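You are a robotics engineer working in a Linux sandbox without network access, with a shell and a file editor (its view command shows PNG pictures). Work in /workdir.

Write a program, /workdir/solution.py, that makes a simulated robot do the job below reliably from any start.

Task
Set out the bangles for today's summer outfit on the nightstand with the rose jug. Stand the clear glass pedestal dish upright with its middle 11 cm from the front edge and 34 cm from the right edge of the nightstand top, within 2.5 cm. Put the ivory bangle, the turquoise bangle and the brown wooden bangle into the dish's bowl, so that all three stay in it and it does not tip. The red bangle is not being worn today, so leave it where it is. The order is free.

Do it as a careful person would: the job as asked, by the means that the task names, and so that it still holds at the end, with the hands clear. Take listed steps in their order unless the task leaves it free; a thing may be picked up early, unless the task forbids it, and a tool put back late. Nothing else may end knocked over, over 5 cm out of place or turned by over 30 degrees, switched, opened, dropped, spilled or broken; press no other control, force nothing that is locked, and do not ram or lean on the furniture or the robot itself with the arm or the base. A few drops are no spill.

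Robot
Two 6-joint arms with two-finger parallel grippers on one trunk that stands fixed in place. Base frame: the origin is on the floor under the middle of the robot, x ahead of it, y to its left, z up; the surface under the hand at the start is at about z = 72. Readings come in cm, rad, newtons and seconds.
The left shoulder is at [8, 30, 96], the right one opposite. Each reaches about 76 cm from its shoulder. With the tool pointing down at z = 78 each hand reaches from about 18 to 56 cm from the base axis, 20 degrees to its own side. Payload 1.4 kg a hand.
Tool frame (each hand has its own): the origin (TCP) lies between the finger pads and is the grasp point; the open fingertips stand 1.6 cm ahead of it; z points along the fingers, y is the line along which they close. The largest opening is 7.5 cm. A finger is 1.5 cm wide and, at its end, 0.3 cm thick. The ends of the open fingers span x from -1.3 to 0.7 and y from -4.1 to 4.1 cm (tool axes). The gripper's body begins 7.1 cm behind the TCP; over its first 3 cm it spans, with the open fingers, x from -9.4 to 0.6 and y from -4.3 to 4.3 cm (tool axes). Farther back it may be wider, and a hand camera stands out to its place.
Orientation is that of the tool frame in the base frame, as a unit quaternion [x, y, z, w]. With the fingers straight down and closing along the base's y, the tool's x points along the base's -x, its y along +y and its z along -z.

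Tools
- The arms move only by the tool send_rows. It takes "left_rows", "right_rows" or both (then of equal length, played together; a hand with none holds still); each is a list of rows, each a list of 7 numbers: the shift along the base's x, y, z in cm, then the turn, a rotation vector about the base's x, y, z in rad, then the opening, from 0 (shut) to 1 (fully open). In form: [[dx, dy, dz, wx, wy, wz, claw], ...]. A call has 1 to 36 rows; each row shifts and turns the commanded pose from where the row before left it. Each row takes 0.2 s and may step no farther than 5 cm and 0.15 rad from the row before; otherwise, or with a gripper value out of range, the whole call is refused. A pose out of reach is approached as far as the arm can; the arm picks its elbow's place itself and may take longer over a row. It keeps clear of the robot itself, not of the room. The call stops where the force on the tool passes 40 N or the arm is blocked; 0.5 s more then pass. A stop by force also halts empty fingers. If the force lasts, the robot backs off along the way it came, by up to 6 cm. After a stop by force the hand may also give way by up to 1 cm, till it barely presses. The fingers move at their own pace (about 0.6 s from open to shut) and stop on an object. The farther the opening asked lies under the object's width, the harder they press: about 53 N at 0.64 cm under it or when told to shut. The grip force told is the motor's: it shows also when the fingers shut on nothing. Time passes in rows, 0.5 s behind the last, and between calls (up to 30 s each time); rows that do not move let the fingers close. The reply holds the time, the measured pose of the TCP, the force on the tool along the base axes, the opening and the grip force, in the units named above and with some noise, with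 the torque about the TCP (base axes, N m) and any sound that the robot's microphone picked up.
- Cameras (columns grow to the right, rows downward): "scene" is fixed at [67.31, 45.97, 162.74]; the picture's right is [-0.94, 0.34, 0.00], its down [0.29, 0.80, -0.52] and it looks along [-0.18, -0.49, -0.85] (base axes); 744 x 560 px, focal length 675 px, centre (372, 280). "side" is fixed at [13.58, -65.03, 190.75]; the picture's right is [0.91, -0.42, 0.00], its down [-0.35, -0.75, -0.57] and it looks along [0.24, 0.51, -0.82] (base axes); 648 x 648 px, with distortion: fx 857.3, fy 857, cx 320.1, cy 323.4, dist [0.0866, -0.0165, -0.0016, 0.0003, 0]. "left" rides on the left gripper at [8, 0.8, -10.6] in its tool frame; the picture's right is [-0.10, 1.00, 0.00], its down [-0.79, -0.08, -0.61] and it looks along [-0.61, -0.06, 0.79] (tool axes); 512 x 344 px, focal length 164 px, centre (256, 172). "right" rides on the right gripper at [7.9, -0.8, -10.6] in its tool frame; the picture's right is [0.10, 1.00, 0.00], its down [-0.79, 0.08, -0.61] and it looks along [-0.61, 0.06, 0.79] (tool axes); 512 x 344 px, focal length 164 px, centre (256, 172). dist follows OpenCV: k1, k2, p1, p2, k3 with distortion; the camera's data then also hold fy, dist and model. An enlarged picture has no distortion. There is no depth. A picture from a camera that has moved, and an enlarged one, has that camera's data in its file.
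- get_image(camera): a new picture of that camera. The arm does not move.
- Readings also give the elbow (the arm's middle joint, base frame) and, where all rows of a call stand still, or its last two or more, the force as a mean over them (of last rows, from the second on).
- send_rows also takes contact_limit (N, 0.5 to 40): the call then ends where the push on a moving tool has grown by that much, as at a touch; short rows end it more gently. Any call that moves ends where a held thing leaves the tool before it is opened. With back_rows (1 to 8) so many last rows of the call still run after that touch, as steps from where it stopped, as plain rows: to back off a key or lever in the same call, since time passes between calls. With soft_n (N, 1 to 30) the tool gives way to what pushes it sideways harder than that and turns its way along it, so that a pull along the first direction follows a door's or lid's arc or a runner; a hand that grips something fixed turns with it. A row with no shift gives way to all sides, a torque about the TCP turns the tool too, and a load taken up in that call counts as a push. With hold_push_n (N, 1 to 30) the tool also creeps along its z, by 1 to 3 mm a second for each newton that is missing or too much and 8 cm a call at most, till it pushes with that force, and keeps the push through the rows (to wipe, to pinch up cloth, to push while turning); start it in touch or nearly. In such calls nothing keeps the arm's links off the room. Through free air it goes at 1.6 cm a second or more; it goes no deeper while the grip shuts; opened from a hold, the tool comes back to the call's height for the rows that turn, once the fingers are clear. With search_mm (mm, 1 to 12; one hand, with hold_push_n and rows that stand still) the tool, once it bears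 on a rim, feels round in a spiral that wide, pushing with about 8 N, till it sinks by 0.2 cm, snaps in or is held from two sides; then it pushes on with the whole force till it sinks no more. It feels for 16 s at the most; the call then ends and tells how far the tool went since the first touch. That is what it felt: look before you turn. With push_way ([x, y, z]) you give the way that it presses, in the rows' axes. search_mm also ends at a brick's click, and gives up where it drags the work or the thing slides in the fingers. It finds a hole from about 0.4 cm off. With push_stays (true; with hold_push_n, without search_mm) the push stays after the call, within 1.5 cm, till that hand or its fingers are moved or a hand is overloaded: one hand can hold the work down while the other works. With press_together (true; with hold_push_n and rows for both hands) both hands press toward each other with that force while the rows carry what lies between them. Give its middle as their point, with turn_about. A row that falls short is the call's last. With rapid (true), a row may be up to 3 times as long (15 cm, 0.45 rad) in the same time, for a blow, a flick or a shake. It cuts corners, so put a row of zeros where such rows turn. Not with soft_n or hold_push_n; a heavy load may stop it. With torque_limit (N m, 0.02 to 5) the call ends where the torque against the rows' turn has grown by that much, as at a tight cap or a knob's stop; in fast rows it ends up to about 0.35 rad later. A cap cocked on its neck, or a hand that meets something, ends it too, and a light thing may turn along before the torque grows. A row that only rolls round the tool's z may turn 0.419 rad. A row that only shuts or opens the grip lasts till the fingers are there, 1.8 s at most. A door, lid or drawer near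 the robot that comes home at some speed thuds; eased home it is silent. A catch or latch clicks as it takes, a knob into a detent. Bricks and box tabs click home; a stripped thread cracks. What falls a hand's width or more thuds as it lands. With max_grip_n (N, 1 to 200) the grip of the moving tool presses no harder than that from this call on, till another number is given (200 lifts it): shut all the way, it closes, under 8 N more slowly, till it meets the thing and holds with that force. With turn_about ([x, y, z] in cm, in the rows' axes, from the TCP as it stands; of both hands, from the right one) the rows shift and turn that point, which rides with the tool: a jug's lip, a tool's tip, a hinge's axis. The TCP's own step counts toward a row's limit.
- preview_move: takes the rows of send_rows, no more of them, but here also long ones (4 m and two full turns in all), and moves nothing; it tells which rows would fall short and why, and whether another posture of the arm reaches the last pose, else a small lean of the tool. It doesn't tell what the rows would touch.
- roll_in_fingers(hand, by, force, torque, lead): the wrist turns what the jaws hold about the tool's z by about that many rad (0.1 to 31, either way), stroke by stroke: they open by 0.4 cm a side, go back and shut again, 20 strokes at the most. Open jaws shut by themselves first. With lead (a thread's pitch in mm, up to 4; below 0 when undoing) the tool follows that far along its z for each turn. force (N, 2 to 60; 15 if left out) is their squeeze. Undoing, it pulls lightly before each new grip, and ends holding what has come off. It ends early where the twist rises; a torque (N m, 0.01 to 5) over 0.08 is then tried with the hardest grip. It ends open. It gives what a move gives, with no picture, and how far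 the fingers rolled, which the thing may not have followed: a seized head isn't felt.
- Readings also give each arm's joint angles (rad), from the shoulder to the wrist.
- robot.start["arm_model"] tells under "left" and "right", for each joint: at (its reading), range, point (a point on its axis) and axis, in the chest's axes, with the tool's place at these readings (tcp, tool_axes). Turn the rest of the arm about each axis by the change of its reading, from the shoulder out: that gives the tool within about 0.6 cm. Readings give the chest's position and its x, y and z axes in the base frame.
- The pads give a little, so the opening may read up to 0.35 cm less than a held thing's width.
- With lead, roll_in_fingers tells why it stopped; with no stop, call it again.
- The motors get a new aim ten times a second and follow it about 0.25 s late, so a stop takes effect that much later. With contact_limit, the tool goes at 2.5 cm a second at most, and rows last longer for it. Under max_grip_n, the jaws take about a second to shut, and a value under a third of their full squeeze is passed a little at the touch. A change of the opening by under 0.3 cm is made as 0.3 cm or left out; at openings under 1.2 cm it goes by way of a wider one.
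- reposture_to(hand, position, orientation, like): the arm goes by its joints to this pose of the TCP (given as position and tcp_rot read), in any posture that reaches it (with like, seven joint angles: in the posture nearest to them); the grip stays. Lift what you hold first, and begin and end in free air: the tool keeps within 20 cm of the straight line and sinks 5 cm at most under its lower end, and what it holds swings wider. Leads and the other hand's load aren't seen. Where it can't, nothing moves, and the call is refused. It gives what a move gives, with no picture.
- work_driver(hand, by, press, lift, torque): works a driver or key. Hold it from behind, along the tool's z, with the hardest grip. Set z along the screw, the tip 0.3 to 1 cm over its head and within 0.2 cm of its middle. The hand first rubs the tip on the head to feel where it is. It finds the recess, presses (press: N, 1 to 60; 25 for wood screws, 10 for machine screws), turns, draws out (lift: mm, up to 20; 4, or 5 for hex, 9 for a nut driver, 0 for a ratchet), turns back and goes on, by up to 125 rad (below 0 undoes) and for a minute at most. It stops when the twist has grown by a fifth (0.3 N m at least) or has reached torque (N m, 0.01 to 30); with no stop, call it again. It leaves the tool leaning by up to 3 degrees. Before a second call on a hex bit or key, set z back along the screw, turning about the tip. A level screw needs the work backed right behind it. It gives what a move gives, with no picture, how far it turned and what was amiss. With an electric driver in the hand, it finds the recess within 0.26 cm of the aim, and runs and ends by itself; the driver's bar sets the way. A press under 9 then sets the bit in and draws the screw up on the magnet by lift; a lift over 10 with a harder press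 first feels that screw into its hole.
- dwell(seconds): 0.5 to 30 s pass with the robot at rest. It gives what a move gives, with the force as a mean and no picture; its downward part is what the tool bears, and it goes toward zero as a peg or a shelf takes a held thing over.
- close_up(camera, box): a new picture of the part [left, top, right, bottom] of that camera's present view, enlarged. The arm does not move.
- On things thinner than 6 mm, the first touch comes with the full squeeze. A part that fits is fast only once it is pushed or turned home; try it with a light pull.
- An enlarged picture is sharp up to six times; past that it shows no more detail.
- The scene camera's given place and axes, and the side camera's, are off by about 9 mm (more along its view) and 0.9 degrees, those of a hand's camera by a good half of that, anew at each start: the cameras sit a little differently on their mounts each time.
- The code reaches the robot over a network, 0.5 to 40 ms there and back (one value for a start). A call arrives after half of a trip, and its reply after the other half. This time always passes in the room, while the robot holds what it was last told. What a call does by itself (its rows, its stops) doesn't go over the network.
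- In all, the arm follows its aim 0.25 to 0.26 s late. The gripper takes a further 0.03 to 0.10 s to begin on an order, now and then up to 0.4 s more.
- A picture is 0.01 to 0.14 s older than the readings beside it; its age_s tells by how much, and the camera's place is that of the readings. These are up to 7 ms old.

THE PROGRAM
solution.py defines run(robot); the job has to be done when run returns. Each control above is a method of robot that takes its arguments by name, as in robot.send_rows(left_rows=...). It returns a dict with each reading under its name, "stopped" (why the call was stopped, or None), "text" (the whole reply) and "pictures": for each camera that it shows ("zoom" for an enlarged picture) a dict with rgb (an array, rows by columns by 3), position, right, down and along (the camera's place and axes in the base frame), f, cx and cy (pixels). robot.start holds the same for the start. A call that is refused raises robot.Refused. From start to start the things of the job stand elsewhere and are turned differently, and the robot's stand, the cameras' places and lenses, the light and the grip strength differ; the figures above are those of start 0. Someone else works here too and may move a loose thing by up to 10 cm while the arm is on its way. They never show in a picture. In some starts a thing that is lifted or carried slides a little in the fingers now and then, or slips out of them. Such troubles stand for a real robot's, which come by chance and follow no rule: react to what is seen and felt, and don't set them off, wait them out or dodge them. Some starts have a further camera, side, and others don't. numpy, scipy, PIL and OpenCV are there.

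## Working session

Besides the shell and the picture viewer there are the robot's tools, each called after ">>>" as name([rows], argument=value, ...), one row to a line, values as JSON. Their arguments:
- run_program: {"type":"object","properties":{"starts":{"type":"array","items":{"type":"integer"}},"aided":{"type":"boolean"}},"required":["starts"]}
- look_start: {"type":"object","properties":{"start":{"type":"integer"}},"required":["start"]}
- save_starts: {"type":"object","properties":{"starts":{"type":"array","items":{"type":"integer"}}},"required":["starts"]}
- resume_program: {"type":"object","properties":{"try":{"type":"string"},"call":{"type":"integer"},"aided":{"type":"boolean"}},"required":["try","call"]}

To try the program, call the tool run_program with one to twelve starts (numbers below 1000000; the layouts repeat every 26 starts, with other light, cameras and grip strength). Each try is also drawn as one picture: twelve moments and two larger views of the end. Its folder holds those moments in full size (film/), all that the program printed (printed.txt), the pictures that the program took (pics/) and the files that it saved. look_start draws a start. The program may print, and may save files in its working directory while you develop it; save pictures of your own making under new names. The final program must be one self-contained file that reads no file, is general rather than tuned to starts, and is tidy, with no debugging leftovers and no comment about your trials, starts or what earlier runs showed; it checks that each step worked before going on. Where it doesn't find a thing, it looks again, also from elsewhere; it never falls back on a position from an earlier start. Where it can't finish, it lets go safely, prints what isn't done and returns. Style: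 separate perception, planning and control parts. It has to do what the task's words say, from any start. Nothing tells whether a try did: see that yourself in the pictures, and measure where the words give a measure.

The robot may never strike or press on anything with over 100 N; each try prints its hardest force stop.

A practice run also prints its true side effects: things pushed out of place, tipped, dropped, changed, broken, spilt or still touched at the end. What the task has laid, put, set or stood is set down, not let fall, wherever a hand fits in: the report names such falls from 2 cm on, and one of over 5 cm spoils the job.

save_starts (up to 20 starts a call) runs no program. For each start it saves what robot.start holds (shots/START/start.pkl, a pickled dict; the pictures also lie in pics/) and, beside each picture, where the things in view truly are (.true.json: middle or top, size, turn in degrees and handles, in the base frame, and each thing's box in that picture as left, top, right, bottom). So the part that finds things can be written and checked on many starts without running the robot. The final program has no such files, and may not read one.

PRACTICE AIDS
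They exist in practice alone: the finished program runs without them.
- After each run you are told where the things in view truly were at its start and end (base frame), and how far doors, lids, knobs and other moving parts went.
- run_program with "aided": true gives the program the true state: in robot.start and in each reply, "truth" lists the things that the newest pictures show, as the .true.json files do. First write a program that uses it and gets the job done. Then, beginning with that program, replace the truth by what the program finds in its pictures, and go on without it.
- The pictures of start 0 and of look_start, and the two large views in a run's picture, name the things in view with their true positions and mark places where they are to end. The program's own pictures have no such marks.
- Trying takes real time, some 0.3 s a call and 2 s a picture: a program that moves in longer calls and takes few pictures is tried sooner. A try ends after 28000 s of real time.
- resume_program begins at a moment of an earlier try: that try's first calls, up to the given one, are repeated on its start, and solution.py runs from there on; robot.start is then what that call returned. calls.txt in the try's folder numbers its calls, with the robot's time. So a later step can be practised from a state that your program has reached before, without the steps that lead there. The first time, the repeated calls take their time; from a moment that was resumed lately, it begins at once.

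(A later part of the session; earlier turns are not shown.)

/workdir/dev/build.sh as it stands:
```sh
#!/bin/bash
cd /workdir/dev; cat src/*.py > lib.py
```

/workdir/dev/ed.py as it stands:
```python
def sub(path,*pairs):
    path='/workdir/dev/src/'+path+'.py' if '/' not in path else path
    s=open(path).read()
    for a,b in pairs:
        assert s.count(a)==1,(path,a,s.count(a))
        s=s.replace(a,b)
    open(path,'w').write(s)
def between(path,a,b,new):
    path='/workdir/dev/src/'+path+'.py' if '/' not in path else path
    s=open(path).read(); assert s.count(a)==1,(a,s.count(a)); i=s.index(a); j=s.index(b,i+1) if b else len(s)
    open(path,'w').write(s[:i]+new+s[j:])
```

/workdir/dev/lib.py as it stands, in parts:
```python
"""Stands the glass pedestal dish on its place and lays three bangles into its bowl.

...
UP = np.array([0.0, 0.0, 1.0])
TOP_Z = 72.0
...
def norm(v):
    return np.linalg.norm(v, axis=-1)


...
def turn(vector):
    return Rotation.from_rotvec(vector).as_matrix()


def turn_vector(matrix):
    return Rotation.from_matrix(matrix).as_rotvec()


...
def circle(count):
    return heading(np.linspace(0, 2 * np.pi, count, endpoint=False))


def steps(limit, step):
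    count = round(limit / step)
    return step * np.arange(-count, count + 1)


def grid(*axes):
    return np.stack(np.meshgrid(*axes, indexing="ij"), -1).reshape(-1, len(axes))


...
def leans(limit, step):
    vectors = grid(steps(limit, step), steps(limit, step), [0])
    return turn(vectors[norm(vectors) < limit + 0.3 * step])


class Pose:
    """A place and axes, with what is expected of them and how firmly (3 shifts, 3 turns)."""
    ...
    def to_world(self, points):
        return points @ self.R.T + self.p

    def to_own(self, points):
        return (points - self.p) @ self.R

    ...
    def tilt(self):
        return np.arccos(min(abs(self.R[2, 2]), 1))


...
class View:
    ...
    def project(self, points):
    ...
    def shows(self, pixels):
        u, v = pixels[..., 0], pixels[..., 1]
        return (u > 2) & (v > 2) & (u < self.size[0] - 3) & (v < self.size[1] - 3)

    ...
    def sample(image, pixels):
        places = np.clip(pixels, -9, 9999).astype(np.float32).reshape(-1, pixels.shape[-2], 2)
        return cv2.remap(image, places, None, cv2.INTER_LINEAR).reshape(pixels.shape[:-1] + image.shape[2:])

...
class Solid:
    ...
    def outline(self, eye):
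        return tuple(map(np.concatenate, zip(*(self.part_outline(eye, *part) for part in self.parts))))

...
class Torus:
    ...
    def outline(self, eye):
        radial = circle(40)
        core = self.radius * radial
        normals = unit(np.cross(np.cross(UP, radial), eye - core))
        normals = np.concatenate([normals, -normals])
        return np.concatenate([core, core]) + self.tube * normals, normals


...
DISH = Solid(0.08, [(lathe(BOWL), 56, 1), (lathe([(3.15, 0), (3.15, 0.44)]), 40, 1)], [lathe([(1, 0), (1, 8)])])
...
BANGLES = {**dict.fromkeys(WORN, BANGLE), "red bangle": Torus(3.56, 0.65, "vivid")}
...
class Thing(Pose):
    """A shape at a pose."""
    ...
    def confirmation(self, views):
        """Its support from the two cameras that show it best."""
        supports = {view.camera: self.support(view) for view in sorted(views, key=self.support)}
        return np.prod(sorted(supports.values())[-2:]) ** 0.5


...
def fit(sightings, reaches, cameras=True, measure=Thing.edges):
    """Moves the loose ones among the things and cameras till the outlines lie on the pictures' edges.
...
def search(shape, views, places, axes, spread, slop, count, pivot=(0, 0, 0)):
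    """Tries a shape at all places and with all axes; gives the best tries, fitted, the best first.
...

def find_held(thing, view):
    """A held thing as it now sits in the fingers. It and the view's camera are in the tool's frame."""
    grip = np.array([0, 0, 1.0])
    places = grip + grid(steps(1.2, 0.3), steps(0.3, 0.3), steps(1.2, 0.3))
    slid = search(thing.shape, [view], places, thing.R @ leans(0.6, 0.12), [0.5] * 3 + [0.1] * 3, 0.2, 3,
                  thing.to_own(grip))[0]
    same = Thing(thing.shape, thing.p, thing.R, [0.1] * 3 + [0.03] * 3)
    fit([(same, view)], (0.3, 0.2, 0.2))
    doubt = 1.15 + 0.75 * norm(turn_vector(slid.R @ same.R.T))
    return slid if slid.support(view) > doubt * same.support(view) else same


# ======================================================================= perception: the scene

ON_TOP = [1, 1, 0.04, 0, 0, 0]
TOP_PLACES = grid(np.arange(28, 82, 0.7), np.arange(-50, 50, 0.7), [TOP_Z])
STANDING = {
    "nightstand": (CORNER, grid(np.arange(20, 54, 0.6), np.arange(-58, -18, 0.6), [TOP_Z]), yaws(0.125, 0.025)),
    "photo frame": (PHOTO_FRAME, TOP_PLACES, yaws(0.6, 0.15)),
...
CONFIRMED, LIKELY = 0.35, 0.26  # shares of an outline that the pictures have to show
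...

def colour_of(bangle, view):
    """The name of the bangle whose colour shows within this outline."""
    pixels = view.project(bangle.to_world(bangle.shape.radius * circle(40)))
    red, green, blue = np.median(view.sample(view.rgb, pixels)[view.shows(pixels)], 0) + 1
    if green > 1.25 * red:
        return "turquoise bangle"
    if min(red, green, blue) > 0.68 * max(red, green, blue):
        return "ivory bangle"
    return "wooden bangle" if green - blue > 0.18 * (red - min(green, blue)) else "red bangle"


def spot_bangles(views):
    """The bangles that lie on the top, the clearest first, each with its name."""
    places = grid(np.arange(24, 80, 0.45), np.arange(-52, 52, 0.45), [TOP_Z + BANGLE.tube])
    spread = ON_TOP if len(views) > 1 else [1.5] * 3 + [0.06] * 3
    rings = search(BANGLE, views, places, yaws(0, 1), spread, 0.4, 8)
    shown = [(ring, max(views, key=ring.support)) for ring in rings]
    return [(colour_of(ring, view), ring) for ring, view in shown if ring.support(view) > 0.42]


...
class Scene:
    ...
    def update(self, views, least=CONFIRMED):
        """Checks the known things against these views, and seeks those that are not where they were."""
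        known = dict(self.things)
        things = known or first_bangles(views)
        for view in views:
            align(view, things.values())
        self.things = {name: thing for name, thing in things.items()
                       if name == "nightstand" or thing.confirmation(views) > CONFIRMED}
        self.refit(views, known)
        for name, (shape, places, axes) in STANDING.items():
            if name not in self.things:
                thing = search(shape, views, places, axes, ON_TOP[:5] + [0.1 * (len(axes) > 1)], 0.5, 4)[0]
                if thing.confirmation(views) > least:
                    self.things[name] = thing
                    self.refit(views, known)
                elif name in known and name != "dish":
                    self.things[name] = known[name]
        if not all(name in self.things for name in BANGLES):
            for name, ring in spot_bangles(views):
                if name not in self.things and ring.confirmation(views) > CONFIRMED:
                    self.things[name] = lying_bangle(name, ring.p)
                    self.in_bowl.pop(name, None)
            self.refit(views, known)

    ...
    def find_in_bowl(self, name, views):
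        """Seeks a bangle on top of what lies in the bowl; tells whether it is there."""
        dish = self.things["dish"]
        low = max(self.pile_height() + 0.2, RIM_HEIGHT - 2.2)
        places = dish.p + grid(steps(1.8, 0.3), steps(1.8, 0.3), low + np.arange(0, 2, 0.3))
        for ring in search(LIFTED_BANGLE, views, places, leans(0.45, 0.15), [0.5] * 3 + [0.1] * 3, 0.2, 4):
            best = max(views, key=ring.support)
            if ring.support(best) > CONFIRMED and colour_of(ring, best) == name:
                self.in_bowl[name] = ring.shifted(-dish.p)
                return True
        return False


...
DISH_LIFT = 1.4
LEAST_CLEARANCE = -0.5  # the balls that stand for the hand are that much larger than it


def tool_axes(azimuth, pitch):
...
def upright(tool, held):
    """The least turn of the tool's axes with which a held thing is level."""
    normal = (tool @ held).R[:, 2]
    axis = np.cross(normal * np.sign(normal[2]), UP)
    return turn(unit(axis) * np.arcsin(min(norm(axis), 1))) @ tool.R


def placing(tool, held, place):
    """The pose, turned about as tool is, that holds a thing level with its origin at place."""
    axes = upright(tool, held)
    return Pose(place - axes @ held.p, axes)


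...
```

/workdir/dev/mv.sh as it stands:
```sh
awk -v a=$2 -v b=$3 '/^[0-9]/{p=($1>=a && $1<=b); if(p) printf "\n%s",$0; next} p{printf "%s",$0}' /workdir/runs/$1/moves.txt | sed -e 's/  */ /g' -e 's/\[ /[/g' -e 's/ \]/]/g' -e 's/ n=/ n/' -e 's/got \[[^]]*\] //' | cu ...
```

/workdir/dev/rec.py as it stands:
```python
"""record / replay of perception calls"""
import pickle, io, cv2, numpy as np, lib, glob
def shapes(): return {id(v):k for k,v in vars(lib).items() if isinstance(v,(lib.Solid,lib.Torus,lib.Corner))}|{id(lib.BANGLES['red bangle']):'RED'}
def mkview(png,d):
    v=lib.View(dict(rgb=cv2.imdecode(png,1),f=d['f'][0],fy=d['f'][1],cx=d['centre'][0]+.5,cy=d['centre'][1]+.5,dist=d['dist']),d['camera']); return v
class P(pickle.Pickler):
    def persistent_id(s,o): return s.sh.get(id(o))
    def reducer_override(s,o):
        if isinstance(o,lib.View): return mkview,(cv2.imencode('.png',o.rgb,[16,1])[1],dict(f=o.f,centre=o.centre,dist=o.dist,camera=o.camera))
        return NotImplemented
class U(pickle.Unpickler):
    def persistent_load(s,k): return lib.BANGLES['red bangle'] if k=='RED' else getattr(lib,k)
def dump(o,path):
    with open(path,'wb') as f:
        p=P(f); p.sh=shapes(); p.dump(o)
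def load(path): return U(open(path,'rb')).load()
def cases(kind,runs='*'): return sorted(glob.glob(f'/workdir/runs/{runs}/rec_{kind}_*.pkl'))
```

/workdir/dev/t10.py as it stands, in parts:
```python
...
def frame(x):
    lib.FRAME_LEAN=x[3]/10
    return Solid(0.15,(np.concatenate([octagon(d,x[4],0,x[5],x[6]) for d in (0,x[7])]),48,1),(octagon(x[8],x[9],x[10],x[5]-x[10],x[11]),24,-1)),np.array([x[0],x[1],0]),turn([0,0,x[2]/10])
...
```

View /workdir/view/a.png

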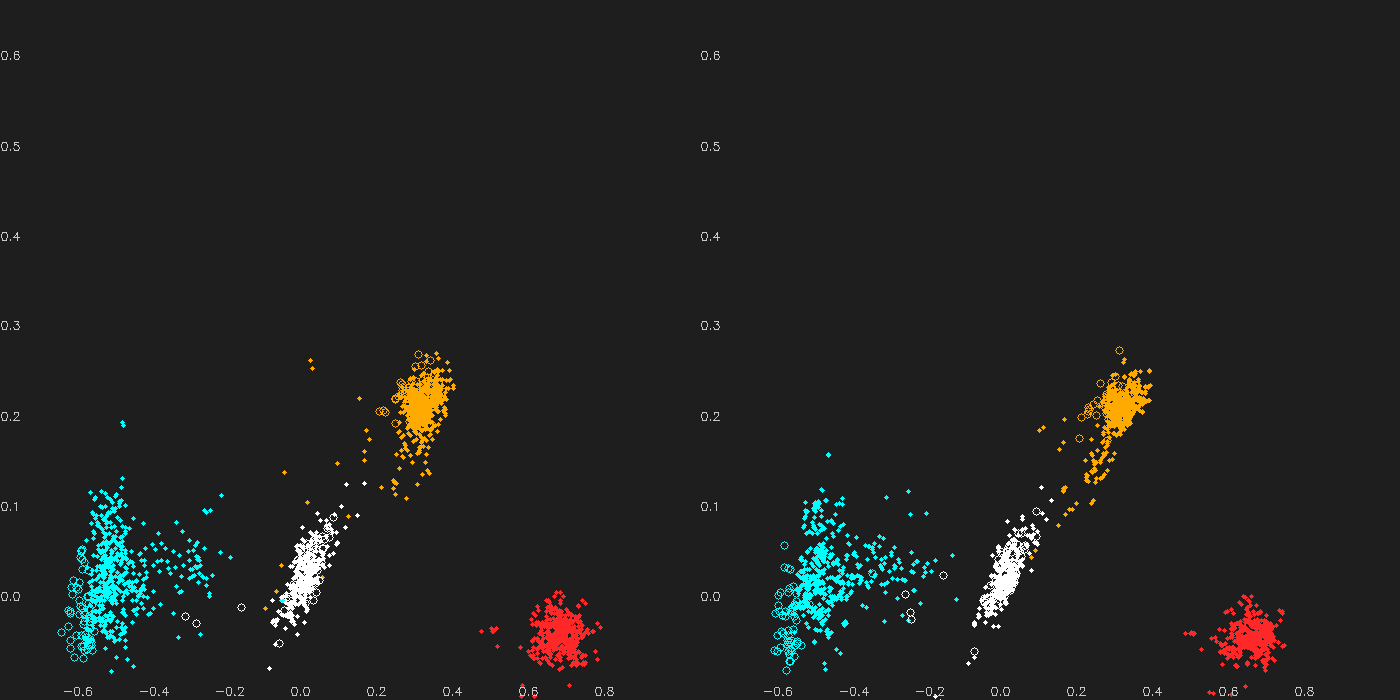

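```bash
cd /workdir/dev && cp lib.py lib_old.py && python - <<'E'
from ed import *
between('e_survey','def colour_of','    if green > 1.25','''def colour_of(bangle, views):
    """The name of the bangle whose colour shows within this outline.

    Glare makes any bangle pale, so of the views that show it well the one with the deepest colour counts.
    """
    supports, colours = [bangle.support(view) for view in views], []
    for view, support in zip(views, supports):
        pixels = view.project(bangle.to_world(bangle.shape.radius * circle(40)))
        if support >= 0.75 * max(supports):
            colours.append(np.median(view.sample(view.rgb, pixels), 0) + 1)
    red, green, blue = min(colours, key=lambda colour: colour.min() / colour.max())
''')
sub('e_survey',('''    shown = [(ring, max(views, key=ring.support)) for ring in rings]
    return [(colour_of(ring, view), ring) for ring, view in shown if ring.support(view) > 0.42]
''','''    return [(colour_of(ring, views), ring) for ring in rings if max(map(ring.support, views)) > 0.42]
'''),
('''def spot_bangles(views):''','''def is_seen(name, thing, views):
    return thing.confirmation(views) > CONFIRMED and (name not in BANGLES or colour_of(thing, views) == name)


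def spot_bangles(views):'''),
('''if name == "nightstand" or thing.confirmation(views) > CONFIRMED}''','''if name == "nightstand" or is_seen(name, thing, views)}'''),
('''                if name not in self.things and ring.confirmation(views) > CONFIRMED:
''','''                apart = all(norm(ring.p - other.p) > 3 for other in self.things.values())
                if name not in self.things and apart and is_seen(name, ring, views):
'''),
('''            best = max(views, key=ring.support)
            if ring.support(best) > CONFIRMED and colour_of(ring, best) == name:
''','''            best = max(views, key=ring.support)
            if ring.support(best) > CONFIRMED and colour_of(ring, [best]) == name:
'''))
between('d_fit','def find_held',None,'''def find_held(thing, view):
    """A held thing as it now sits in the fingers. It and the view's camera are in the tool's frame.

    A ring that is tipped the other way looks much the same, so a larger turn needs clearer evidence.
    """
    same = Thing(thing.shape, thing.p, thing.R, [0.1] * 3 + [0.03] * 3)
    fit([(same, view)], (0.3, 0.2, 0.2))
    merits = {same: same.support(view)}
    grip = np.array([0, 0, 1.0])
    places = grip + grid(steps(1.2, 0.3), steps(0.3, 0.3), steps(1.2, 0.3))
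    for limit in (0.12, 0.6):
        axes = thing.R @ leans(limit, 0.12)
        for slid in search(thing.shape, [view], places, axes, [0.5] * 3 + [0.1] * 3, 0.2, 2, thing.to_own(grip)):
            merits[slid] = slid.support(view) / (1.15 + 0.75 * norm(turn_vector(slid.R @ same.R.T)))
    return max(merits, key=merits.get)


''')
sub('f_kin',('''    """The pose, turned about as tool is, that holds a thing level with its origin at place."""
    axes = upright(tool, held)
    return Pose(place - axes @ held.p, axes)
''','''    """The pose, turned about as tool is, that holds a thing's origin at place, level as far as the top allows."""
    for back in np.arange(0, 1, 0.05):
        axes = upright(tool, held) @ turn([0, back, 0])
        pose = Pose(place - axes @ held.p, axes)
        if pose.to_world(HEELS)[:, 2].min() > TOP_Z + 0.8:
            break
    return pose
'''),
('''LEAST_CLEARANCE = -0.5  # the balls that stand for the hand are that much larger than it
''','''LEAST_CLEARANCE = -0.5  # the balls that stand for the hand are that much larger than it
HEELS = np.array([[-9.4, -4.3, -7.1], [-9.4, 4.3, -7.1]])  # the corners of the gripper that dip as it leans out
'''))
E
./build.sh && python -c "import lib, dbg" && awk 'length>120' lib.py; cat > h7.py <<'E'
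import rec, lib, lib_old, numpy as np, sys, inspect, pickle
from lib import *
exec(inspect.getsource(lib_old.find_held).replace('def find_held','def held_old'),vars(lib))
np.set_printoptions(precision=2,suppress=True,linewidth=200)
fs=sum((rec.cases('held',r) for r in sys.argv[2:]),[])[int(sys.argv[1])::2]; rows=[]
for f in fs:
    d=rec.load(f); t,v=d['args']; T=d['truth'].get('glass pedestal dish' if t.shape is DISH else d['name'])
    if not T or d['tool'] is None: continue
    out=[]
    for g in (lib.held_old,lib.find_held):
        r=g(t,v); w=d['tool']@r; out+= [np.degrees(w.tilt())-T.get('tilt',0), r.support(v), norm(w.to_world(6.4*UP*(t.shape is DISH))-T['centre'])]
    rows.append(out)
    if abs(out[0]-out[3])>2.5 or abs(out[3])>7: print(f[14:-4],d['name'],np.array(out),flush=True)
rows=np.array(rows); print(len(rows),np.abs(rows).mean(0),np.percentile(np.abs(rows),99,axis=0))
E
time (python h7.py 0 '02[2-6]_*' > o1.txt & python h7.py 1 '02[2-6]_*' > o2.txt; wait); cat o1.txt o2.txt
```

```text
026_start142/rec_held_230 wooden bangle [31.31  0.57  0.28  0.27  0.53  0.39]
303 [0.72 0.57 0.37 0.61 0.57 0.37] [2.84 0.72 1.   2.55 0.72 0.98]
302 [0.67 0.57 0.36 0.67 0.57 0.36] [3.83 0.71 0.98 3.83 0.71 0.98]
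real	1m57.821s
user	3m41.836s
sys	0m2.572s
```

```bash
cd /workdir/dev && python - <<'E'
from ed import *
sub('e_survey',('np.median(view.sample(view.rgb, pixels), 0) + 1','np.median(view.sample(view.rgb, pixels)[view.shows(pixels)], 0) + 1'))
E
./build.sh && python -c "import lib, dbg" && awk 'length>120' lib.py; cat > c3.py <<'E'
import rec, lib, numpy as np, sys
from lib import *
np.set_printoptions(precision=1,suppress=True,linewidth=200)
fs=sum((rec.cases('update',r) for r in sys.argv[2:]),[])[int(sys.argv[1])::2]; n=0
for f in fs:
    d=rec.load(f); s,views=d['args'][:2]
    if len(views) not in (4,9): continue
    s.update(views); n+=1; bad=[]
    for k in BANGLES:
        T=d['truth'].get(k)
        if not T: continue
        T=np.array(T['centre'])
        if k in s.things and norm(s.things[k].p-T)>1.5: bad.append((k,'wrong',s.things[k].p,T))
        if k not in s.things and T[2]<74: bad.append((k,'missed',T))
    if bad: print(f[14:-4],bad,flush=True)
print(n,'done')
E
time (python c3.py 0 '02[2-6]_*' > o1.txt & python c3.py 1 '02[2-6]_*' > o2.txt; wait); cat o1.txt o2.txt
```

```text
Still running in the background as job /tmp/bash_jobs.1000/88f5cb47ac78 (pid 8798).
```

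```bash
cat /tmp/bash_jobs.1000/88f5cb47ac78/stdout /tmp/bash_jobs.1000/88f5cb47ac78/stderr | cut -c1-220
```

```text
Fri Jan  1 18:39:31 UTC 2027
90 done
90 done

real	9m42.414s
user	17m20.711s
sys	0m1.073s
```

>>> run_program(starts=[120,142,121,122,123,124], aided=true)

```text
start 120: the program ran to its end; ended at 266 s after 275 calls; force stops 0; side effects: none; picture: runs/027_start120/film.png
truly, at the start (base frame, cm): glass pedestal dish middle [63.0, -1.5, 78.4], turned -90.0 degrees; right nightstand top top [40.0, 4.5, 72.0], turned -90.0 degrees; ivory bangle middle [35.8, -12.3, 72.5], turned 87.0 degrees; glass compote top [63.0, -1.5, 80.9], turned -90.0 degrees; turquoise bangle middle [36.5, 12.2, 72.5], turned -177.0 degrees; wooden bangle middle [37.3, 24.0, 72.5], turned -58.0 degrees; red bangle middle [37.0, -23.0, 72.6], turned -90.0 degrees; dried petal ball middle [59.5, -20.5, 84.8], turned -90.0 degrees; rose jug middle [60.1, -22.1, 79.0], turned -70.0 degrees; lace doily middle [55.5, -20.5, 72.0], its own corners [[50.0, -10.2, 72.1], [45.2, -26.0, 72.1], [65.8, -26.0, 72.1], [65.9, -15.0, 72.1]], 100% lying open; right bedside lamp middle [57.8, 25.9, 89.4], turned -90.0 degrees; white octagonal photo frame middle [56.6, 8.4, 81.5], turned -93.0 degrees; right lamp switch middle [64.2, 21.4, 77.1], turned to 12.0 degrees (shut -12.0, open 12.0); right felt-lined drawer middle [48.3, 4.5, 64.1], slid to 0.0 (shut 0.0, open 27.0)
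truly, at the end (base frame, cm): glass pedestal dish middle [42.6, 2.3, 78.4], turned -61.0 degrees; right nightstand top top [40.0, 4.5, 72.0], turned -90.0 degrees; ivory bangle middle [42.5, 2.1, 83.1], turned 99.0 degrees; glass compote top [42.6, 2.3, 80.9], turned -61.0 degrees; turquoise bangle middle [42.6, 2.0, 84.1], turned 175.0 degrees; wooden bangle middle [42.5, 2.4, 85.1], turned -82.0 degrees; red bangle middle [37.0, -23.0, 72.6], turned -90.0 degrees; dried petal ball middle [59.5, -20.5, 84.8], turned -90.0 degrees; right bedside lamp middle [57.8, 25.9, 89.4], turned -90.0 degrees; white octagonal photo frame middle [56.6, 8.4, 81.5], turned -93.0 degrees; rose jug middle [60.1, -22.1, 79.0], turned -70.0 degrees; lace doily middle [55.5, -20.5, 72.0], its own corners [[50.0, -10.2, 72.1], [45.2, -26.0, 72.1], [65.8, -26.0, 72.1], [65.9, -15.0, 72.1]], 100% lying open; right lamp switch middle [64.2, 21.4, 77.1], turned to 12.0 degrees (shut -12.0, open 12.0); right felt-lined drawer middle [48.3, 4.5, 64.1], slid to 0.0 (shut 0.0, open 27.0)
truly, parts that move: right lamp switch turns from -12 (shut) to 12 (open) degrees: 12 at the start, 12 to 12 on the way, 12 at the end; right felt-lined drawer slides from 0 (shut) to 270 (open) mm: 0 at the start, 0 to 0 on the way, 0 at the end; upper right bedside drawer slides from 0 (shut) to 300 (open) mm: 0 at the start, 0 to 0 on the way, 0 at the end; right pull-out tray slides from 0 (shut) to 260 (open) mm: 0 at the start, 0 to 0 on the way, 0 at the end
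Trouble: the wooden bangle is not seen in the bowl
Done.

start 142: the program ran to its end; ended at 128 s after 115 calls; force stops 0; side effects: glass compote tipped; picture: runs/027_start142/film.png
truly, at the start (base frame, cm): glass pedestal dish middle [68.0, -1.5, 78.4], turned -90.0 degrees; right nightstand top top [45.0, 4.5, 72.0], turned -90.0 degrees; ivory bangle middle [39.0, -10.4, 72.5], turned 166.0 degrees; glass compote top [68.0, -1.5, 80.9], turned -90.0 degrees; turquoise bangle middle [46.0, 14.0, 72.5], turned 149.0 degrees; wooden bangle middle [46.2, 26.7, 72.5], turned -42.0 degrees; red bangle middle [42.0, -23.0, 72.6], turned -90.0 degrees; dried petal ball middle [64.5, -20.5, 84.8], turned -90.0 degrees; lace doily middle [60.5, -20.5, 72.0], its own corners [[55.0, -10.2, 72.1], [50.2, -26.0, 72.1], [70.8, -26.0, 72.1], [70.9, -15.0, 72.1]], 100% lying open; rose jug middle [65.1, -22.1, 79.0], turned -70.0 degrees; right bedside lamp middle [62.8, 25.9, 89.4], turned -90.0 degrees; white octagonal photo frame middle [61.6, 8.4, 81.5], turned -93.0 degrees; right lamp switch middle [69.2, 21.4, 77.1], turned to 12.0 degrees (shut -12.0, open 12.0); right felt-lined drawer middle [53.3, 4.5, 64.1], slid to 0.0 (shut 0.0, open 27.0)
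truly, at the end (base frame, cm): glass pedestal dish middle [55.9, -14.6, 76.3], turned 127.0 degrees; right nightstand top top [45.0, 4.5, 72.0], turned -90.0 degrees; ivory bangle middle [39.0, -10.4, 72.5], turned 166.0 degrees; glass compote top [53.8, -15.8, 76.7], turned 127.0 degrees; turquoise bangle middle [46.0, 14.0, 72.5], turned 149.0 degrees; wooden bangle middle [46.2, 26.7, 72.5], turned -42.0 degrees; red bangle middle [42.0, -23.0, 72.6], turned -90.0 degrees; dried petal ball middle [64.5, -20.5, 84.8], turned -90.0 degrees; right bedside lamp middle [62.8, 25.9, 89.4], turned -90.0 degrees; white octagonal photo frame middle [61.6, 8.4, 81.5], turned -93.0 degrees; rose jug middle [65.1, -22.1, 79.0], turned -70.0 degrees; lace doily middle [60.5, -20.5, 72.0], its own corners [[55.0, -10.2, 72.1], [50.2, -26.0, 72.1], [70.8, -26.0, 72.1], [70.8, -15.0, 72.1]], 100% lying open; right lamp switch middle [69.2, 21.4, 77.1], turned to 12.0 degrees (shut -12.0, open 12.0); right felt-lined drawer middle [53.3, 4.5, 64.1], slid to 0.0 (shut 0.0, open 27.0)
truly, parts that move: right lamp switch turns from -12 (shut) to 12 (open) degrees: 12 at the start, 12 to 12 on the way, 12 at the end; right felt-lined drawer slides from 0 (shut) to 270 (open) mm: 0 at the start, 0 to 0 on the way, 0 at the end; right pull-out tray slides from 0 (shut) to 260 (open) mm: 0 at the start, 0 to 0 on the way, 0 at the end; upper right bedside drawer slides from 0 (shut) to 300 (open) mm: 0 at the start, 0 to 0 on the way, 0 at the end
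Trouble: what the fingers hold is not seen
Not done: the dish was not found; the ivory bangle is not in the bowl; the turquoise bangle is not in the bowl; the wooden bangle is not in the bowl

start 121: the program ran to its end; ended at 280 s after 276 calls; force stops 0; side effects: none; picture: runs/027_start121/film.png
truly, at the start (base frame, cm): glass pedestal dish middle [73.0, -1.5, 78.4], turned -90.0 degrees; right nightstand top top [50.0, 4.5, 72.0], turned -90.0 degrees; ivory bangle middle [44.0, -12.8, 72.5], turned 84.0 degrees; glass compote top [73.0, -1.5, 80.9], turned -90.0 degrees; turquoise bangle middle [52.1, 14.6, 72.5], turned 178.0 degrees; wooden bangle middle [45.6, 26.4, 72.5], turned -127.0 degrees; red bangle middle [47.0, -23.0, 72.6], turned -90.0 degrees; right bedside lamp middle [67.8, 25.9, 89.4], turned -90.0 degrees; dried petal ball middle [69.5, -20.5, 84.8], turned -90.0 degrees; lace doily middle [65.5, -20.5, 72.0], its own corners [[60.0, -10.2, 72.1], [55.2, -26.0, 72.1], [75.8, -26.0, 72.1], [75.9, -15.0, 72.1]], 100% lying open; rose jug middle [70.1, -22.1, 79.0], turned -70.0 degrees; white octagonal photo frame middle [66.6, 8.4, 81.5], turned -93.0 degrees; right lamp switch middle [74.2, 21.4, 77.1], turned to 12.0 degrees (shut -12.0, open 12.0); right felt-lined drawer middle [58.3, 4.5, 64.1], slid to 0.0 (shut 0.0, open 27.0)
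truly, at the end (base frame, cm): glass pedestal dish middle [52.3, 2.0, 78.4], turned -69.0 degrees; right nightstand top top [50.0, 4.5, 72.0], turned -90.0 degrees; ivory bangle middle [52.1, 2.1, 83.1], turned 100.0 degrees; glass compote top [52.3, 2.0, 80.9], turned -69.0 degrees; turquoise bangle middle [52.3, 2.5, 84.1], turned 149.0 degrees; wooden bangle middle [52.3, 2.3, 85.1], turned -153.0 degrees; red bangle middle [47.0, -23.0, 72.6], turned -90.0 degrees; dried petal ball middle [69.5, -20.5, 84.8], turned -90.0 degrees; right bedside lamp middle [67.8, 25.9, 89.4], turned -90.0 degrees; white octagonal photo frame middle [66.6, 8.4, 81.5], turned -93.0 degrees; rose jug middle [70.1, -22.1, 79.0], turned -70.0 degrees; lace doily middle [65.5, -20.5, 72.0], its own corners [[60.0, -10.2, 72.1], [55.2, -26.0, 72.1], [75.8, -26.0, 72.1], [75.9, -15.0, 72.1]], 100% lying open
truly, parts that move: right lamp switch turns from -12 (shut) to 12 (open) degrees: 12 at the start, 12 to 12 on the way, 12 at the end; right felt-lined drawer slides from 0 (shut) to 270 (open) mm: 0 at the start, 0 to 0 on the way, 0 at the end; right pull-out tray slides from 0 (shut) to 260 (open) mm: 0 at the start, 0 to 0 on the way, 0 at the end; upper right bedside drawer slides from 0 (shut) to 300 (open) mm: 0 at the start, 0 to 0 on the way, 0 at the end
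Done.

start 122: the program ran to its end; ended at 255 s after 261 calls; force stops 0; side effects: none; picture: runs/027_start122/film.png
truly, at the start (base frame, cm): glass pedestal dish middle [68.0, -1.5, 78.4], turned -90.0 degrees; right nightstand top top [45.0, 4.5, 72.0], turned -90.0 degrees; ivory bangle middle [43.6, -12.4, 72.5], turned 81.0 degrees; glass compote top [68.0, -1.5, 80.9], turned -90.0 degrees; turquoise bangle middle [40.4, 12.5, 72.5], turned 96.0 degrees; wooden bangle middle [45.5, 38.1, 72.5], turned -178.0 degrees; red bangle middle [42.0, -23.0, 72.6], turned -90.0 degrees; dried petal ball middle [64.5, -20.5, 84.8], turned -90.0 degrees; lace doily middle [60.5, -20.5, 72.0], its own corners [[55.0, -10.2, 72.1], [50.2, -26.0, 72.1], [70.8, -26.0, 72.1], [70.9, -15.0, 72.1]], 100% lying open; rose jug middle [65.1, -22.1, 79.0], turned -70.0 degrees; right bedside lamp middle [62.8, 25.9, 89.4], turned -90.0 degrees; white octagonal photo frame middle [61.6, 8.4, 81.5], turned -93.0 degrees; right lamp switch middle [69.2, 21.4, 77.1], turned to 12.0 degrees (shut -12.0, open 12.0); right felt-lined drawer middle [53.3, 4.5, 64.1], slid to 0.0 (shut 0.0, open 27.0)
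truly, at the end (base frame, cm): glass pedestal dish middle [47.5, 2.1, 78.4], turned -61.0 degrees; right nightstand top top [45.0, 4.5, 72.0], turned -90.0 degrees; ivory bangle middle [47.6, 1.9, 83.1], turned 70.0 degrees; glass compote top [47.5, 2.1, 80.9], turned -61.0 degrees; turquoise bangle middle [47.3, 2.0, 84.1], turned 97.0 degrees; wooden bangle middle [47.6, 2.0, 85.1], turned 136.0 degrees; red bangle middle [42.0, -23.0, 72.6], turned -90.0 degrees; right bedside lamp middle [62.8, 25.9, 89.4], turned -90.0 degrees; dried petal ball middle [64.5, -20.5, 84.8], turned -90.0 degrees; white octagonal photo frame middle [61.6, 8.4, 81.5], turned -93.0 degrees; rose jug middle [65.1, -22.1, 79.0], turned -70.0 degrees; lace doily middle [60.5, -20.5, 72.0], its own corners [[55.0, -10.2, 72.1], [50.2, -26.0, 72.1], [70.8, -26.0, 72.1], [70.9, -15.0, 72.1]], 100% lying open; right lamp switch middle [69.2, 21.4, 77.1], turned to 12.0 degrees (shut -12.0, open 12.0); right felt-lined drawer middle [53.3, 4.5, 64.1], slid to 0.0 (shut 0.0, open 27.0)
truly, parts that move: right lamp switch turns from -12 (shut) to 12 (open) degrees: 12 at the start, 12 to 12 on the way, 12 at the end; right felt-lined drawer slides from 0 (shut) to 270 (open) mm: 0 at the start, 0 to 0 on the way, 0 at the end; right pull-out tray slides from 0 (shut) to 260 (open) mm: 0 at the start, 0 to 0 on the way, 0 at the end; upper right bedside drawer slides from 0 (shut) to 300 (open) mm: 0 at the start, 0 to 0 on the way, 0 at the end
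Done.

start 123: the program ran to its end; ended at 270 s after 289 calls; force stops 0; side effects: none; picture: runs/027_start123/film.png
truly, at the start (base frame, cm): glass pedestal dish middle [68.0, -6.5, 78.4], turned -90.0 degrees; right nightstand top top [45.0, -0.5, 72.0], turned -90.0 degrees; ivory bangle middle [41.1, -15.3, 72.5], turned 112.0 degrees; glass compote top [68.0, -6.5, 80.9], turned -90.0 degrees; turquoise bangle middle [42.1, 7.4, 72.5], turned -93.0 degrees; wooden bangle middle [44.7, 17.3, 72.5], turned -93.0 degrees; red bangle middle [42.0, -28.0, 72.6], turned -90.0 degrees; dried petal ball middle [64.5, -25.5, 84.8], turned -90.0 degrees; right bedside lamp middle [62.8, 20.9, 89.4], turned -90.0 degrees; lace doily middle [60.5, -25.5, 72.0], its own corners [[55.0, -15.2, 72.1], [50.2, -31.0, 72.1], [70.8, -31.0, 72.1], [70.9, -20.0, 72.1]], 100% lying open; rose jug middle [65.1, -27.1, 79.0], turned -70.0 degrees; white octagonal photo frame middle [61.6, 3.4, 81.5], turned -93.0 degrees; right felt-lined drawer middle [53.3, -0.5, 64.1], slid to 0.0 (shut 0.0, open 27.0)
truly, at the end (base frame, cm): glass pedestal dish middle [47.5, -3.0, 78.4], turned -70.0 degrees; right nightstand top top [45.0, -0.5, 72.0], turned -90.0 degrees; ivory bangle middle [47.2, -3.0, 83.1], turned 97.0 degrees; glass compote top [47.5, -3.0, 80.9], turned -70.0 degrees; turquoise bangle middle [46.9, -3.4, 84.1], turned -96.0 degrees; wooden bangle middle [47.8, -3.3, 85.0], turned -113.0 degrees; red bangle middle [42.0, -28.0, 72.6], turned -90.0 degrees; dried petal ball middle [64.5, -25.5, 84.8], turned -90.0 degrees; right bedside lamp middle [62.8, 20.9, 89.4], turned -90.0 degrees; white octagonal photo frame middle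 [61.6, 3.4, 81.5], turned -93.0 degrees; rose jug middle [65.1, -27.1, 79.0], turned -70.0 degrees; lace doily middle [60.5, -25.5, 72.0], its own corners [[55.0, -15.2, 72.1], [50.2, -31.0, 72.1], [70.8, -31.0, 72.1], [70.9, -20.0, 72.1]], 100% lying open
truly, parts that move: right felt-lined drawer slides from 0 (shut) to 270 (open) mm: 0 at the start, 0 to 0 on the way, 0 at the end; right pull-out tray slides from 0 (shut) to 260 (open) mm: 0 at the start, 0 to 0 on the way, 0 at the end; upper right bedside drawer slides from 0 (shut) to 300 (open) mm: 0 at the start, 0 to 0 on the way, 0 at the end
Done.

start 124: the program ran to its end; ended at 261 s after 260 calls; force stops 0; side effects: none; picture: runs/027_start124/film.png
truly, at the start (base frame, cm): glass pedestal dish middle [73.0, -11.5, 78.4], turned -90.0 degrees; right nightstand top top [50.0, -5.5, 72.0], turned -90.0 degrees; ivory bangle middle [44.1, -21.5, 72.5], turned 84.0 degrees; glass compote top [73.0, -11.5, 80.9], turned -90.0 degrees; turquoise bangle middle [45.8, 7.7, 72.5], turned -103.0 degrees; wooden bangle middle [47.4, 24.2, 72.5], turned -2.0 degrees; red bangle middle [47.0, -33.0, 72.6], turned -90.0 degrees; dried petal ball middle [69.5, -30.5, 84.8], turned -90.0 degrees; lace doily middle [65.5, -30.5, 72.0], its own corners [[60.0, -20.2, 72.1], [55.2, -36.0, 72.1], [75.8, -36.0, 72.1], [75.9, -25.0, 72.1]], 100% lying open; rose jug middle [70.1, -32.1, 79.0], turned -70.0 degrees; right bedside lamp middle [67.8, 15.9, 89.4], turned -90.0 degrees; white octagonal photo frame middle [66.6, -1.6, 81.5], turned -93.0 degrees; right felt-lined drawer middle [58.3, -5.5, 64.1], slid to 0.0 (shut 0.0, open 27.0); right lamp switch middle [74.2, 11.4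, 77.1], turned to 12.0 degrees (shut -12.0, open 12.0)
truly, at the end (base frame, cm): glass pedestal dish middle [52.3, -8.2, 78.4], turned -71.0 degrees; right nightstand top top [50.0, -5.5, 72.0], turned -90.0 degrees; ivory bangle middle [52.3, -8.2, 83.1], turned 79.0 degrees; glass compote top [52.3, -8.2, 80.9], turned -71.0 degrees; turquoise bangle middle [52.2, -8.5, 84.1], turned -118.0 degrees; wooden bangle middle [52.1, -7.6, 85.1], turned -28.0 degrees; red bangle middle [47.0, -33.0, 72.6], turned -90.0 degrees; dried petal ball middle [69.5, -30.5, 84.8], turned -90.0 degrees; right bedside lamp middle [67.8, 15.9, 89.4], turned -90.0 degrees; white octagonal photo frame middle [66.6, -1.6, 81.5], turned -93.0 degrees; rose jug middle [70.1, -32.1, 79.0], turned -70.0 degrees; lace doily middle [65.5, -30.5, 72.0], its own corners [[60.0, -20.2, 72.1], [55.2, -36.0, 72.1], [75.8, -36.0, 72.1], [75.9, -25.0, 72.1]], 100% lying open
truly, parts that move: right felt-lined drawer slides from 0 (shut) to 270 (open) mm: 0 at the start, 0 to 0 on the way, 0 at the end; right lamp switch turns from -12 (shut) to 12 (open) degrees: 12 at the start, 12 to 12 on the way, 12 at the end; right pull-out tray slides from 0 (shut) to 260 (open) mm: 0 at the start, 0 to 0 on the way, 0 at the end; upper right bedside drawer slides from 0 (shut) to 300 (open) mm: 0 at the start, 0 to 0 on the way, 0 at the end
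Done.
```

```bash
cd /workdir/dev; grep -v "  way\|mount" ../runs/027_start142/log.txt | cut -c1-190 | sed -n '1,60p' | grep -v "^\S* \S*   locate" | cut -c1-170; ./mv.sh 027_start142 62 100 | cut -c1-200 | tail -26
```

```text
[0 0s] INJ {'none': ['ivory bangle', 'wooden bangle']}
[25 22s] update 9 views; red b[ 42.  -22.9]0.90 ivory[ 39.  -10.3]0.93 woode[46.3 26.8]0.83 turqu[46.  14.1]0.87 night[ 36.1 -32.2]0.72 photo[57.   8.7]0.80 jug[ 64.5 -20
[25 22s] PLAN dish dish right 0.8 0.85 1.0 6.6
[31 51s] track dish True [68.   -1.43 71.98] 0.63 cam [-0.2  -0.07 -0.22] [ 0.1 -0.5 -0.4] TRUE [68.0, -1.5, 78.4] 0
[34 54s] track dish True [68.   -1.43 71.98] 0.64 cam [-0.11  0.22  0.13] [-0.1  0.3  0.5] TRUE [68.0, -1.5, 78.4] 0
[37 55s] track dish True [68.   -1.43 71.98] 0.67 cam [-0.01 -0.01 -0.03] [ 0.1 -0.   0.1] TRUE [68.0, -1.5, 78.4] 0
[40 56s] track dish True [68.   -1.43 71.98] 0.63 cam [0.02 0.04 0.07] [-0.4  0.2  0.1] TRUE [68.0, -1.5, 78.4] 0
[43 58s] track dish True [68.   -1.43 71.98] 0.60 cam [0.05 0.07 0.03] [ 0.2 -0.  -0.2] TRUE [68.0, -1.5, 78.4] 0
[46 59s] track dish True [68.   -1.43 71.98] 0.63 cam [ 0.01  0.02 -0.02] [-0.1  0.  -0. ] TRUE [68.0, -1.5, 78.4] 0
[53 67s] held 0.58 [ 8.92 -2.28  9.18] d [ 0.01  0.19 -0.11] lean 2.9 TRUE [67.5, -1.4, 79.6] 2
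[53 67s] pinched tool [65.39 -5.46 85.46] err [-0.19  0.36  0.03] [-1.9 -0.9  0.2] gap 0.48 TRUE [67.5, -1.4, 79.6] 2
[57 71s] held 0.47 [10.42 -2.33  6.8 ] d [ 1.49 -0.05 -2.38] lean 3.2 TRUE [66.4, -2.6, 78.6] 3
[62 75s] held 0.42 [10.46 -1.91  7.29] d [0.04 0.42 0.49] lean 1.7 TRUE [65.6, -4.7, 78.6] 3
[67 80s] held 0.44 [10.12 -1.65  7.48] d [-0.34  0.26  0.19] lean 2.0 TRUE [61.9, -6.5, 78.5] 2
[72 84s] held 0.29 [10.09 -1.59  7.52] d [-0.03  0.06  0.04] lean 0.8 TRUE [60.1, -6.9, 79.0] 13
[75 86s] held 0.28 [ 9.19 -1.79  8.06] d [-0.89 -0.2   0.53] lean 1.1 TRUE [58.0, -5.7, 79.2] 29
[82 93s] held 0.23 [ 9.19 -1.78  8.02] d [-0.    0.01 -0.03] lean 0.8 TRUE [55.0, -3.3, 79.5] 36
[82 93s] Trouble: what the fingers hold is not seen
[89 99s] lower -0.01 tool [47.98 -6.42 83.5 ] err [-0.13 -0.2  -0.26] [-1.5 -1.4  0.4] gap 0.29 off [ 0.15  0.09 -0.01] TRUE [55.2, -3.4, 79.0] 38
[89 99s] before let go [48.89 -1.91 72.03] tilt 1.2 TRUE [55.2, -3.4, 79.0] 38
[91 100s] let go tool [48.   -6.36 83.56] err [-0.13 -0.2  -0.26] [-1.5 -1.4  0.4] gap 3.6 TRUE [53.0, -2.6, 78.0] 59 TRUE [53.0, -2.6, 78.0] 59
[103 113s] update 4 views; red b[ 42.  -22.9]0.88 ivory[ 39.  -10.3]0.91 woode[46.3 26.8]0.85 turqu[46.  14.1]0.85 night[ 36.1 -32.2]0.73 photo[57.   8.7]0.81 jug[ 64.5 -
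[109 120s] update 6 views; red b[ 42.  -22.9]0.90 ivory[ 39.  -10.2]0.95 woode[46.3 26.9]0.86 turqu[46.1 14.1]0.85 night[ 36.1 -32.2]0.77 photo[57.   8.7]0.83 jug[ 64.5 -
[115 128s] update 8 views; red b[ 42.  -22.9]0.91 ivory[ 39.  -10.2]0.95 woode[46.3 26.8]0.86 turqu[46.1 14.1]0.88 night[ 36.1 -32.2]0.77 photo[57.   8.7]0.84 jug[ 64.5 -
[115 128s] Not done: the dish was not found; the ivory bangle is not in the bowl; the turquoise bangle is not in the bowl; the wooden bangle is not in the bowl
[115 128s] real 202 cpu 34 MB 266
69 n3 cmd [-0.78 0.48 -0.56] [0. 1.6 1.5] at [55.75 -11.57 85.52] F [1.6 -0.6 -0.6] gap 0.29 ([60.1, -6.9, 79.0], 13) short [-0.17 0.14 -0.37] [0.2 0.5 0.3]
70 n2 cmd [-0.37 0.09 -1.37] [0.1 1.6 0.] at [55.71 -11.44 85.45] F [-0.2 -2.3 5.4] gap 0.29 ([60.1, -6.9, 79.0], 13) short [-0.13 0.01 -0.3] [0.1 0.6 0.1]
73 n8 cmd [-3.49 2.6 0.83] [0.3 -1.6 1.8] at [51.69 -8.84 84.84] F [-1.4 -3. 1.3] gap 0.29 ([58.0, -5.7, 79.2], 29) short [0.06 -0.04 0.25] [0.2 -0.3 0.2]
76 n7 cmd [-3.3 2.77 0.13] [1.3 -1. 1.5] at [47.96 -6.12 84.19] F [3.9 1. -0.2] gap 0.29 ([54.9, -3.5, 79.1], 36) short [0.43 0.05 0.78] [0.9 -1.5 -0.2]
77 n3 cmd [0.51 -0.09 0.78] [1.2 -1.3 -0.1] at [47.87 -6.14 84.21] F [3.4 1.7 -2.] gap 0.29 ([54.8, -3.4, 79.1], 36) short [0.52 0.07 0.76] [0.3 -1.5 -0.6]
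78 n3 cmd [1.01 0.17 1.24] [0.4 -2.4 -1.] at [47.91 -6.15 84.26] F [0.6 0. -4.9] gap 0.29 ([54.8, -3.4, 79.1], 36) short [0.48 0.08 0.71] [0.5 -1.3 -0.3]
79 n2 cmd [0.48 0.08 0.71] [0.5 -1.3 -0.3] at [47.89 -6.21 84.35] F [1.1 0.6 -2.5] gap 0.29 ([54.7, -3.4, 79.1], 35) short [0.5 0.14 0.62] [0.4 -1.5 -0.2]
80 n3 cmd [0.5 0.11 0.6] [0.1 -1.6 0.1] at [48.19 -6.17 84.66] F [-1.3 -0.7 -3.2] gap 0.29 ([55.0, -3.3, 79.5], 36) short [0.2 0.1 0.31] [0.6 -0.7 -0.4]
83 n2 cmd [-0.65 -0.37 -0.37] [0.3 -0.5 0.] at [47.96 -6.33 84.66] F [4.5 1.2 -2.6] gap 0.29 ([54.9, -3.6, 79.7], 37) short [0. 0.02 0.11] [0.3 -0.1 0.2]
84 n2 cmd [-0.2 -0.1 -1.17] [-0.6 1. 0.] at [48.03 -6.29 84.73] F [0.1 -0.5 0.8] gap 0.29 ([55.1, -3.5, 79.8], 37) short [-0.07 -0.03 -0.32] [-0.3 0.5 -0.]
85 n1 cmd [-0.03 -0.01 -0.25] [0. 0. 0.] at [47.9 -6.33 84.29] F [0.7 1.1 0.] gap 0.29 ([54.9, -3.5, 79.4], 37) short [0.1 0.03 0.19] [0.1 -0.2 0.]
86 n1 cmd [0.03 0.01 -0.25] [0. 0. 0.] at [47.88 -6.4 83.97] F [0.1 0.2 0.6] gap 0.29 ([54.9, -3.6, 79.1], 37) short [0.05 0.08 0.07] [0. 0. 0.]
87 n1 cmd [0. 0. -0.25] [0. 0. 0.] at [47.89 -6.36 83.92] F [0.3 -0.4 0.9] gap 0.29 ([54.9, -3.5, 79.0], 37) short [-0.01 -0.04 -0.2] [-0.1 0.2 -0.1]
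88 n1 cmd [0. 0. -0.25] [0. 0. 0.] at [47.95 -6.27 83.84] F [-1.3 -1. 3.3] gap 0.29 ([55.0, -3.5, 79.0], 37) short [-0.06 -0.09 -0.17] [-0.1 0.3 0.]
89 n1 cmd [0. 0. -0.25] [0. 0. 0.] at [48.11 -6.22 83.76] F [-0.2 0.1 1.9] gap 0.29 ([55.2, -3.4, 79.0], 38) short [-0.16 -0.05 -0.17] [-0.3 0.4 0.1]
90 n1 cmd [0. 0. 0.] [0. 0. 0.] at [48.13 -6.16 83.82] F [-1. -0.2 0.5] gap 3.6 ([53.0, -2.6, 78.0], 59) short [-0.02 -0.06 -0.06] [-0. 0.1 -0.1]
91 n1 cmd [0. 0. 0.] [0. 0. 0.] at [48.13 -6.16 83.82] F [-0.9 -1.3 0.3] gap 3.6 ([53.0, -2.6, 78.0], 59) short [0. 0. 0.] [0. 0. 0.]
92 n9 cmd [-5. -1.09 3.92] [0.5 -0.2 0.1] at [44.07 -6.88 88.21] F [4.9 0.5 -2.6] gap 3.58 ([55.9, -14.5, 76.3], 80) short [-0.76 -0.61 -1.08] [-1.6 2. -0.1]
93 n3 cmd [-0.92 -0.73 -1.93] [-2.6 2.8 0.1] at [43.15 -7.5 86.95] F [1.2 0.6 0.6] gap 3.58 ([55.9, -14.6, 76.3], 80) short [0.16 0.01 0.18] [0.3 -0.2 -0.]
94 n13 cmd [-7.34 -15.08 14.05] [-30.1 17.9 26.] at [35.4 -22.73 100.3] F [-5.3 -0.2 -5.5] gap 3.58 ([55.9, -14.6, 76.3], 80) short [-0.27 -0.07 -0.04] [0.5 -0.4 1.3]
95 n1 cmd [0. 0. 0.] [0. 0. 0.] at [35.38 -22.69 100.3] F [1.1 0.3 -0.6] gap 7.49 ([55.9, -14.6, 76.3], 80) short [0.02 -0.04 0.] [0. 0. 0.]
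96 n1 cmd [0. 0. 0.] [0. 0. 0.] at [35.38 -22.69 100.3] F [0.4 1. 0.5] gap 7.49 ([55.9, -14.6, 76.3], 80) short [0. 0. 0.] [0. 0. 0.]
97 n8 cmd [3.34 -12.08 0.31] [0.6 -0.9 0.] at [34.98 23.07 99.99] F [-3.2 1.8 -2.6] gap 7.49 ([55.9, -14.6, 76.3], 80) short [-0.01 -0.02 -0.21] [-0.4 -0. 0.4]
98 n1 cmd [0. 0. 0.] [0. 0. 0.] at [34.98 23.06 99.99] F [-2.7 0.7 -1.8] gap 7.49 ([55.9, -14.6, 76.3], 80) short [0. 0.01 0.] [0.1 0.1 0.]
99 n1 cmd [0. 0. 0.] [0. 0. 0.] at [34.99 23.06 100.] F [-1. 1.5 -1.5] gap 7.49 ([55.9, -14.6, 76.3], 80) short [-0.01 0. -0.01] [0. 0. 0.]
```

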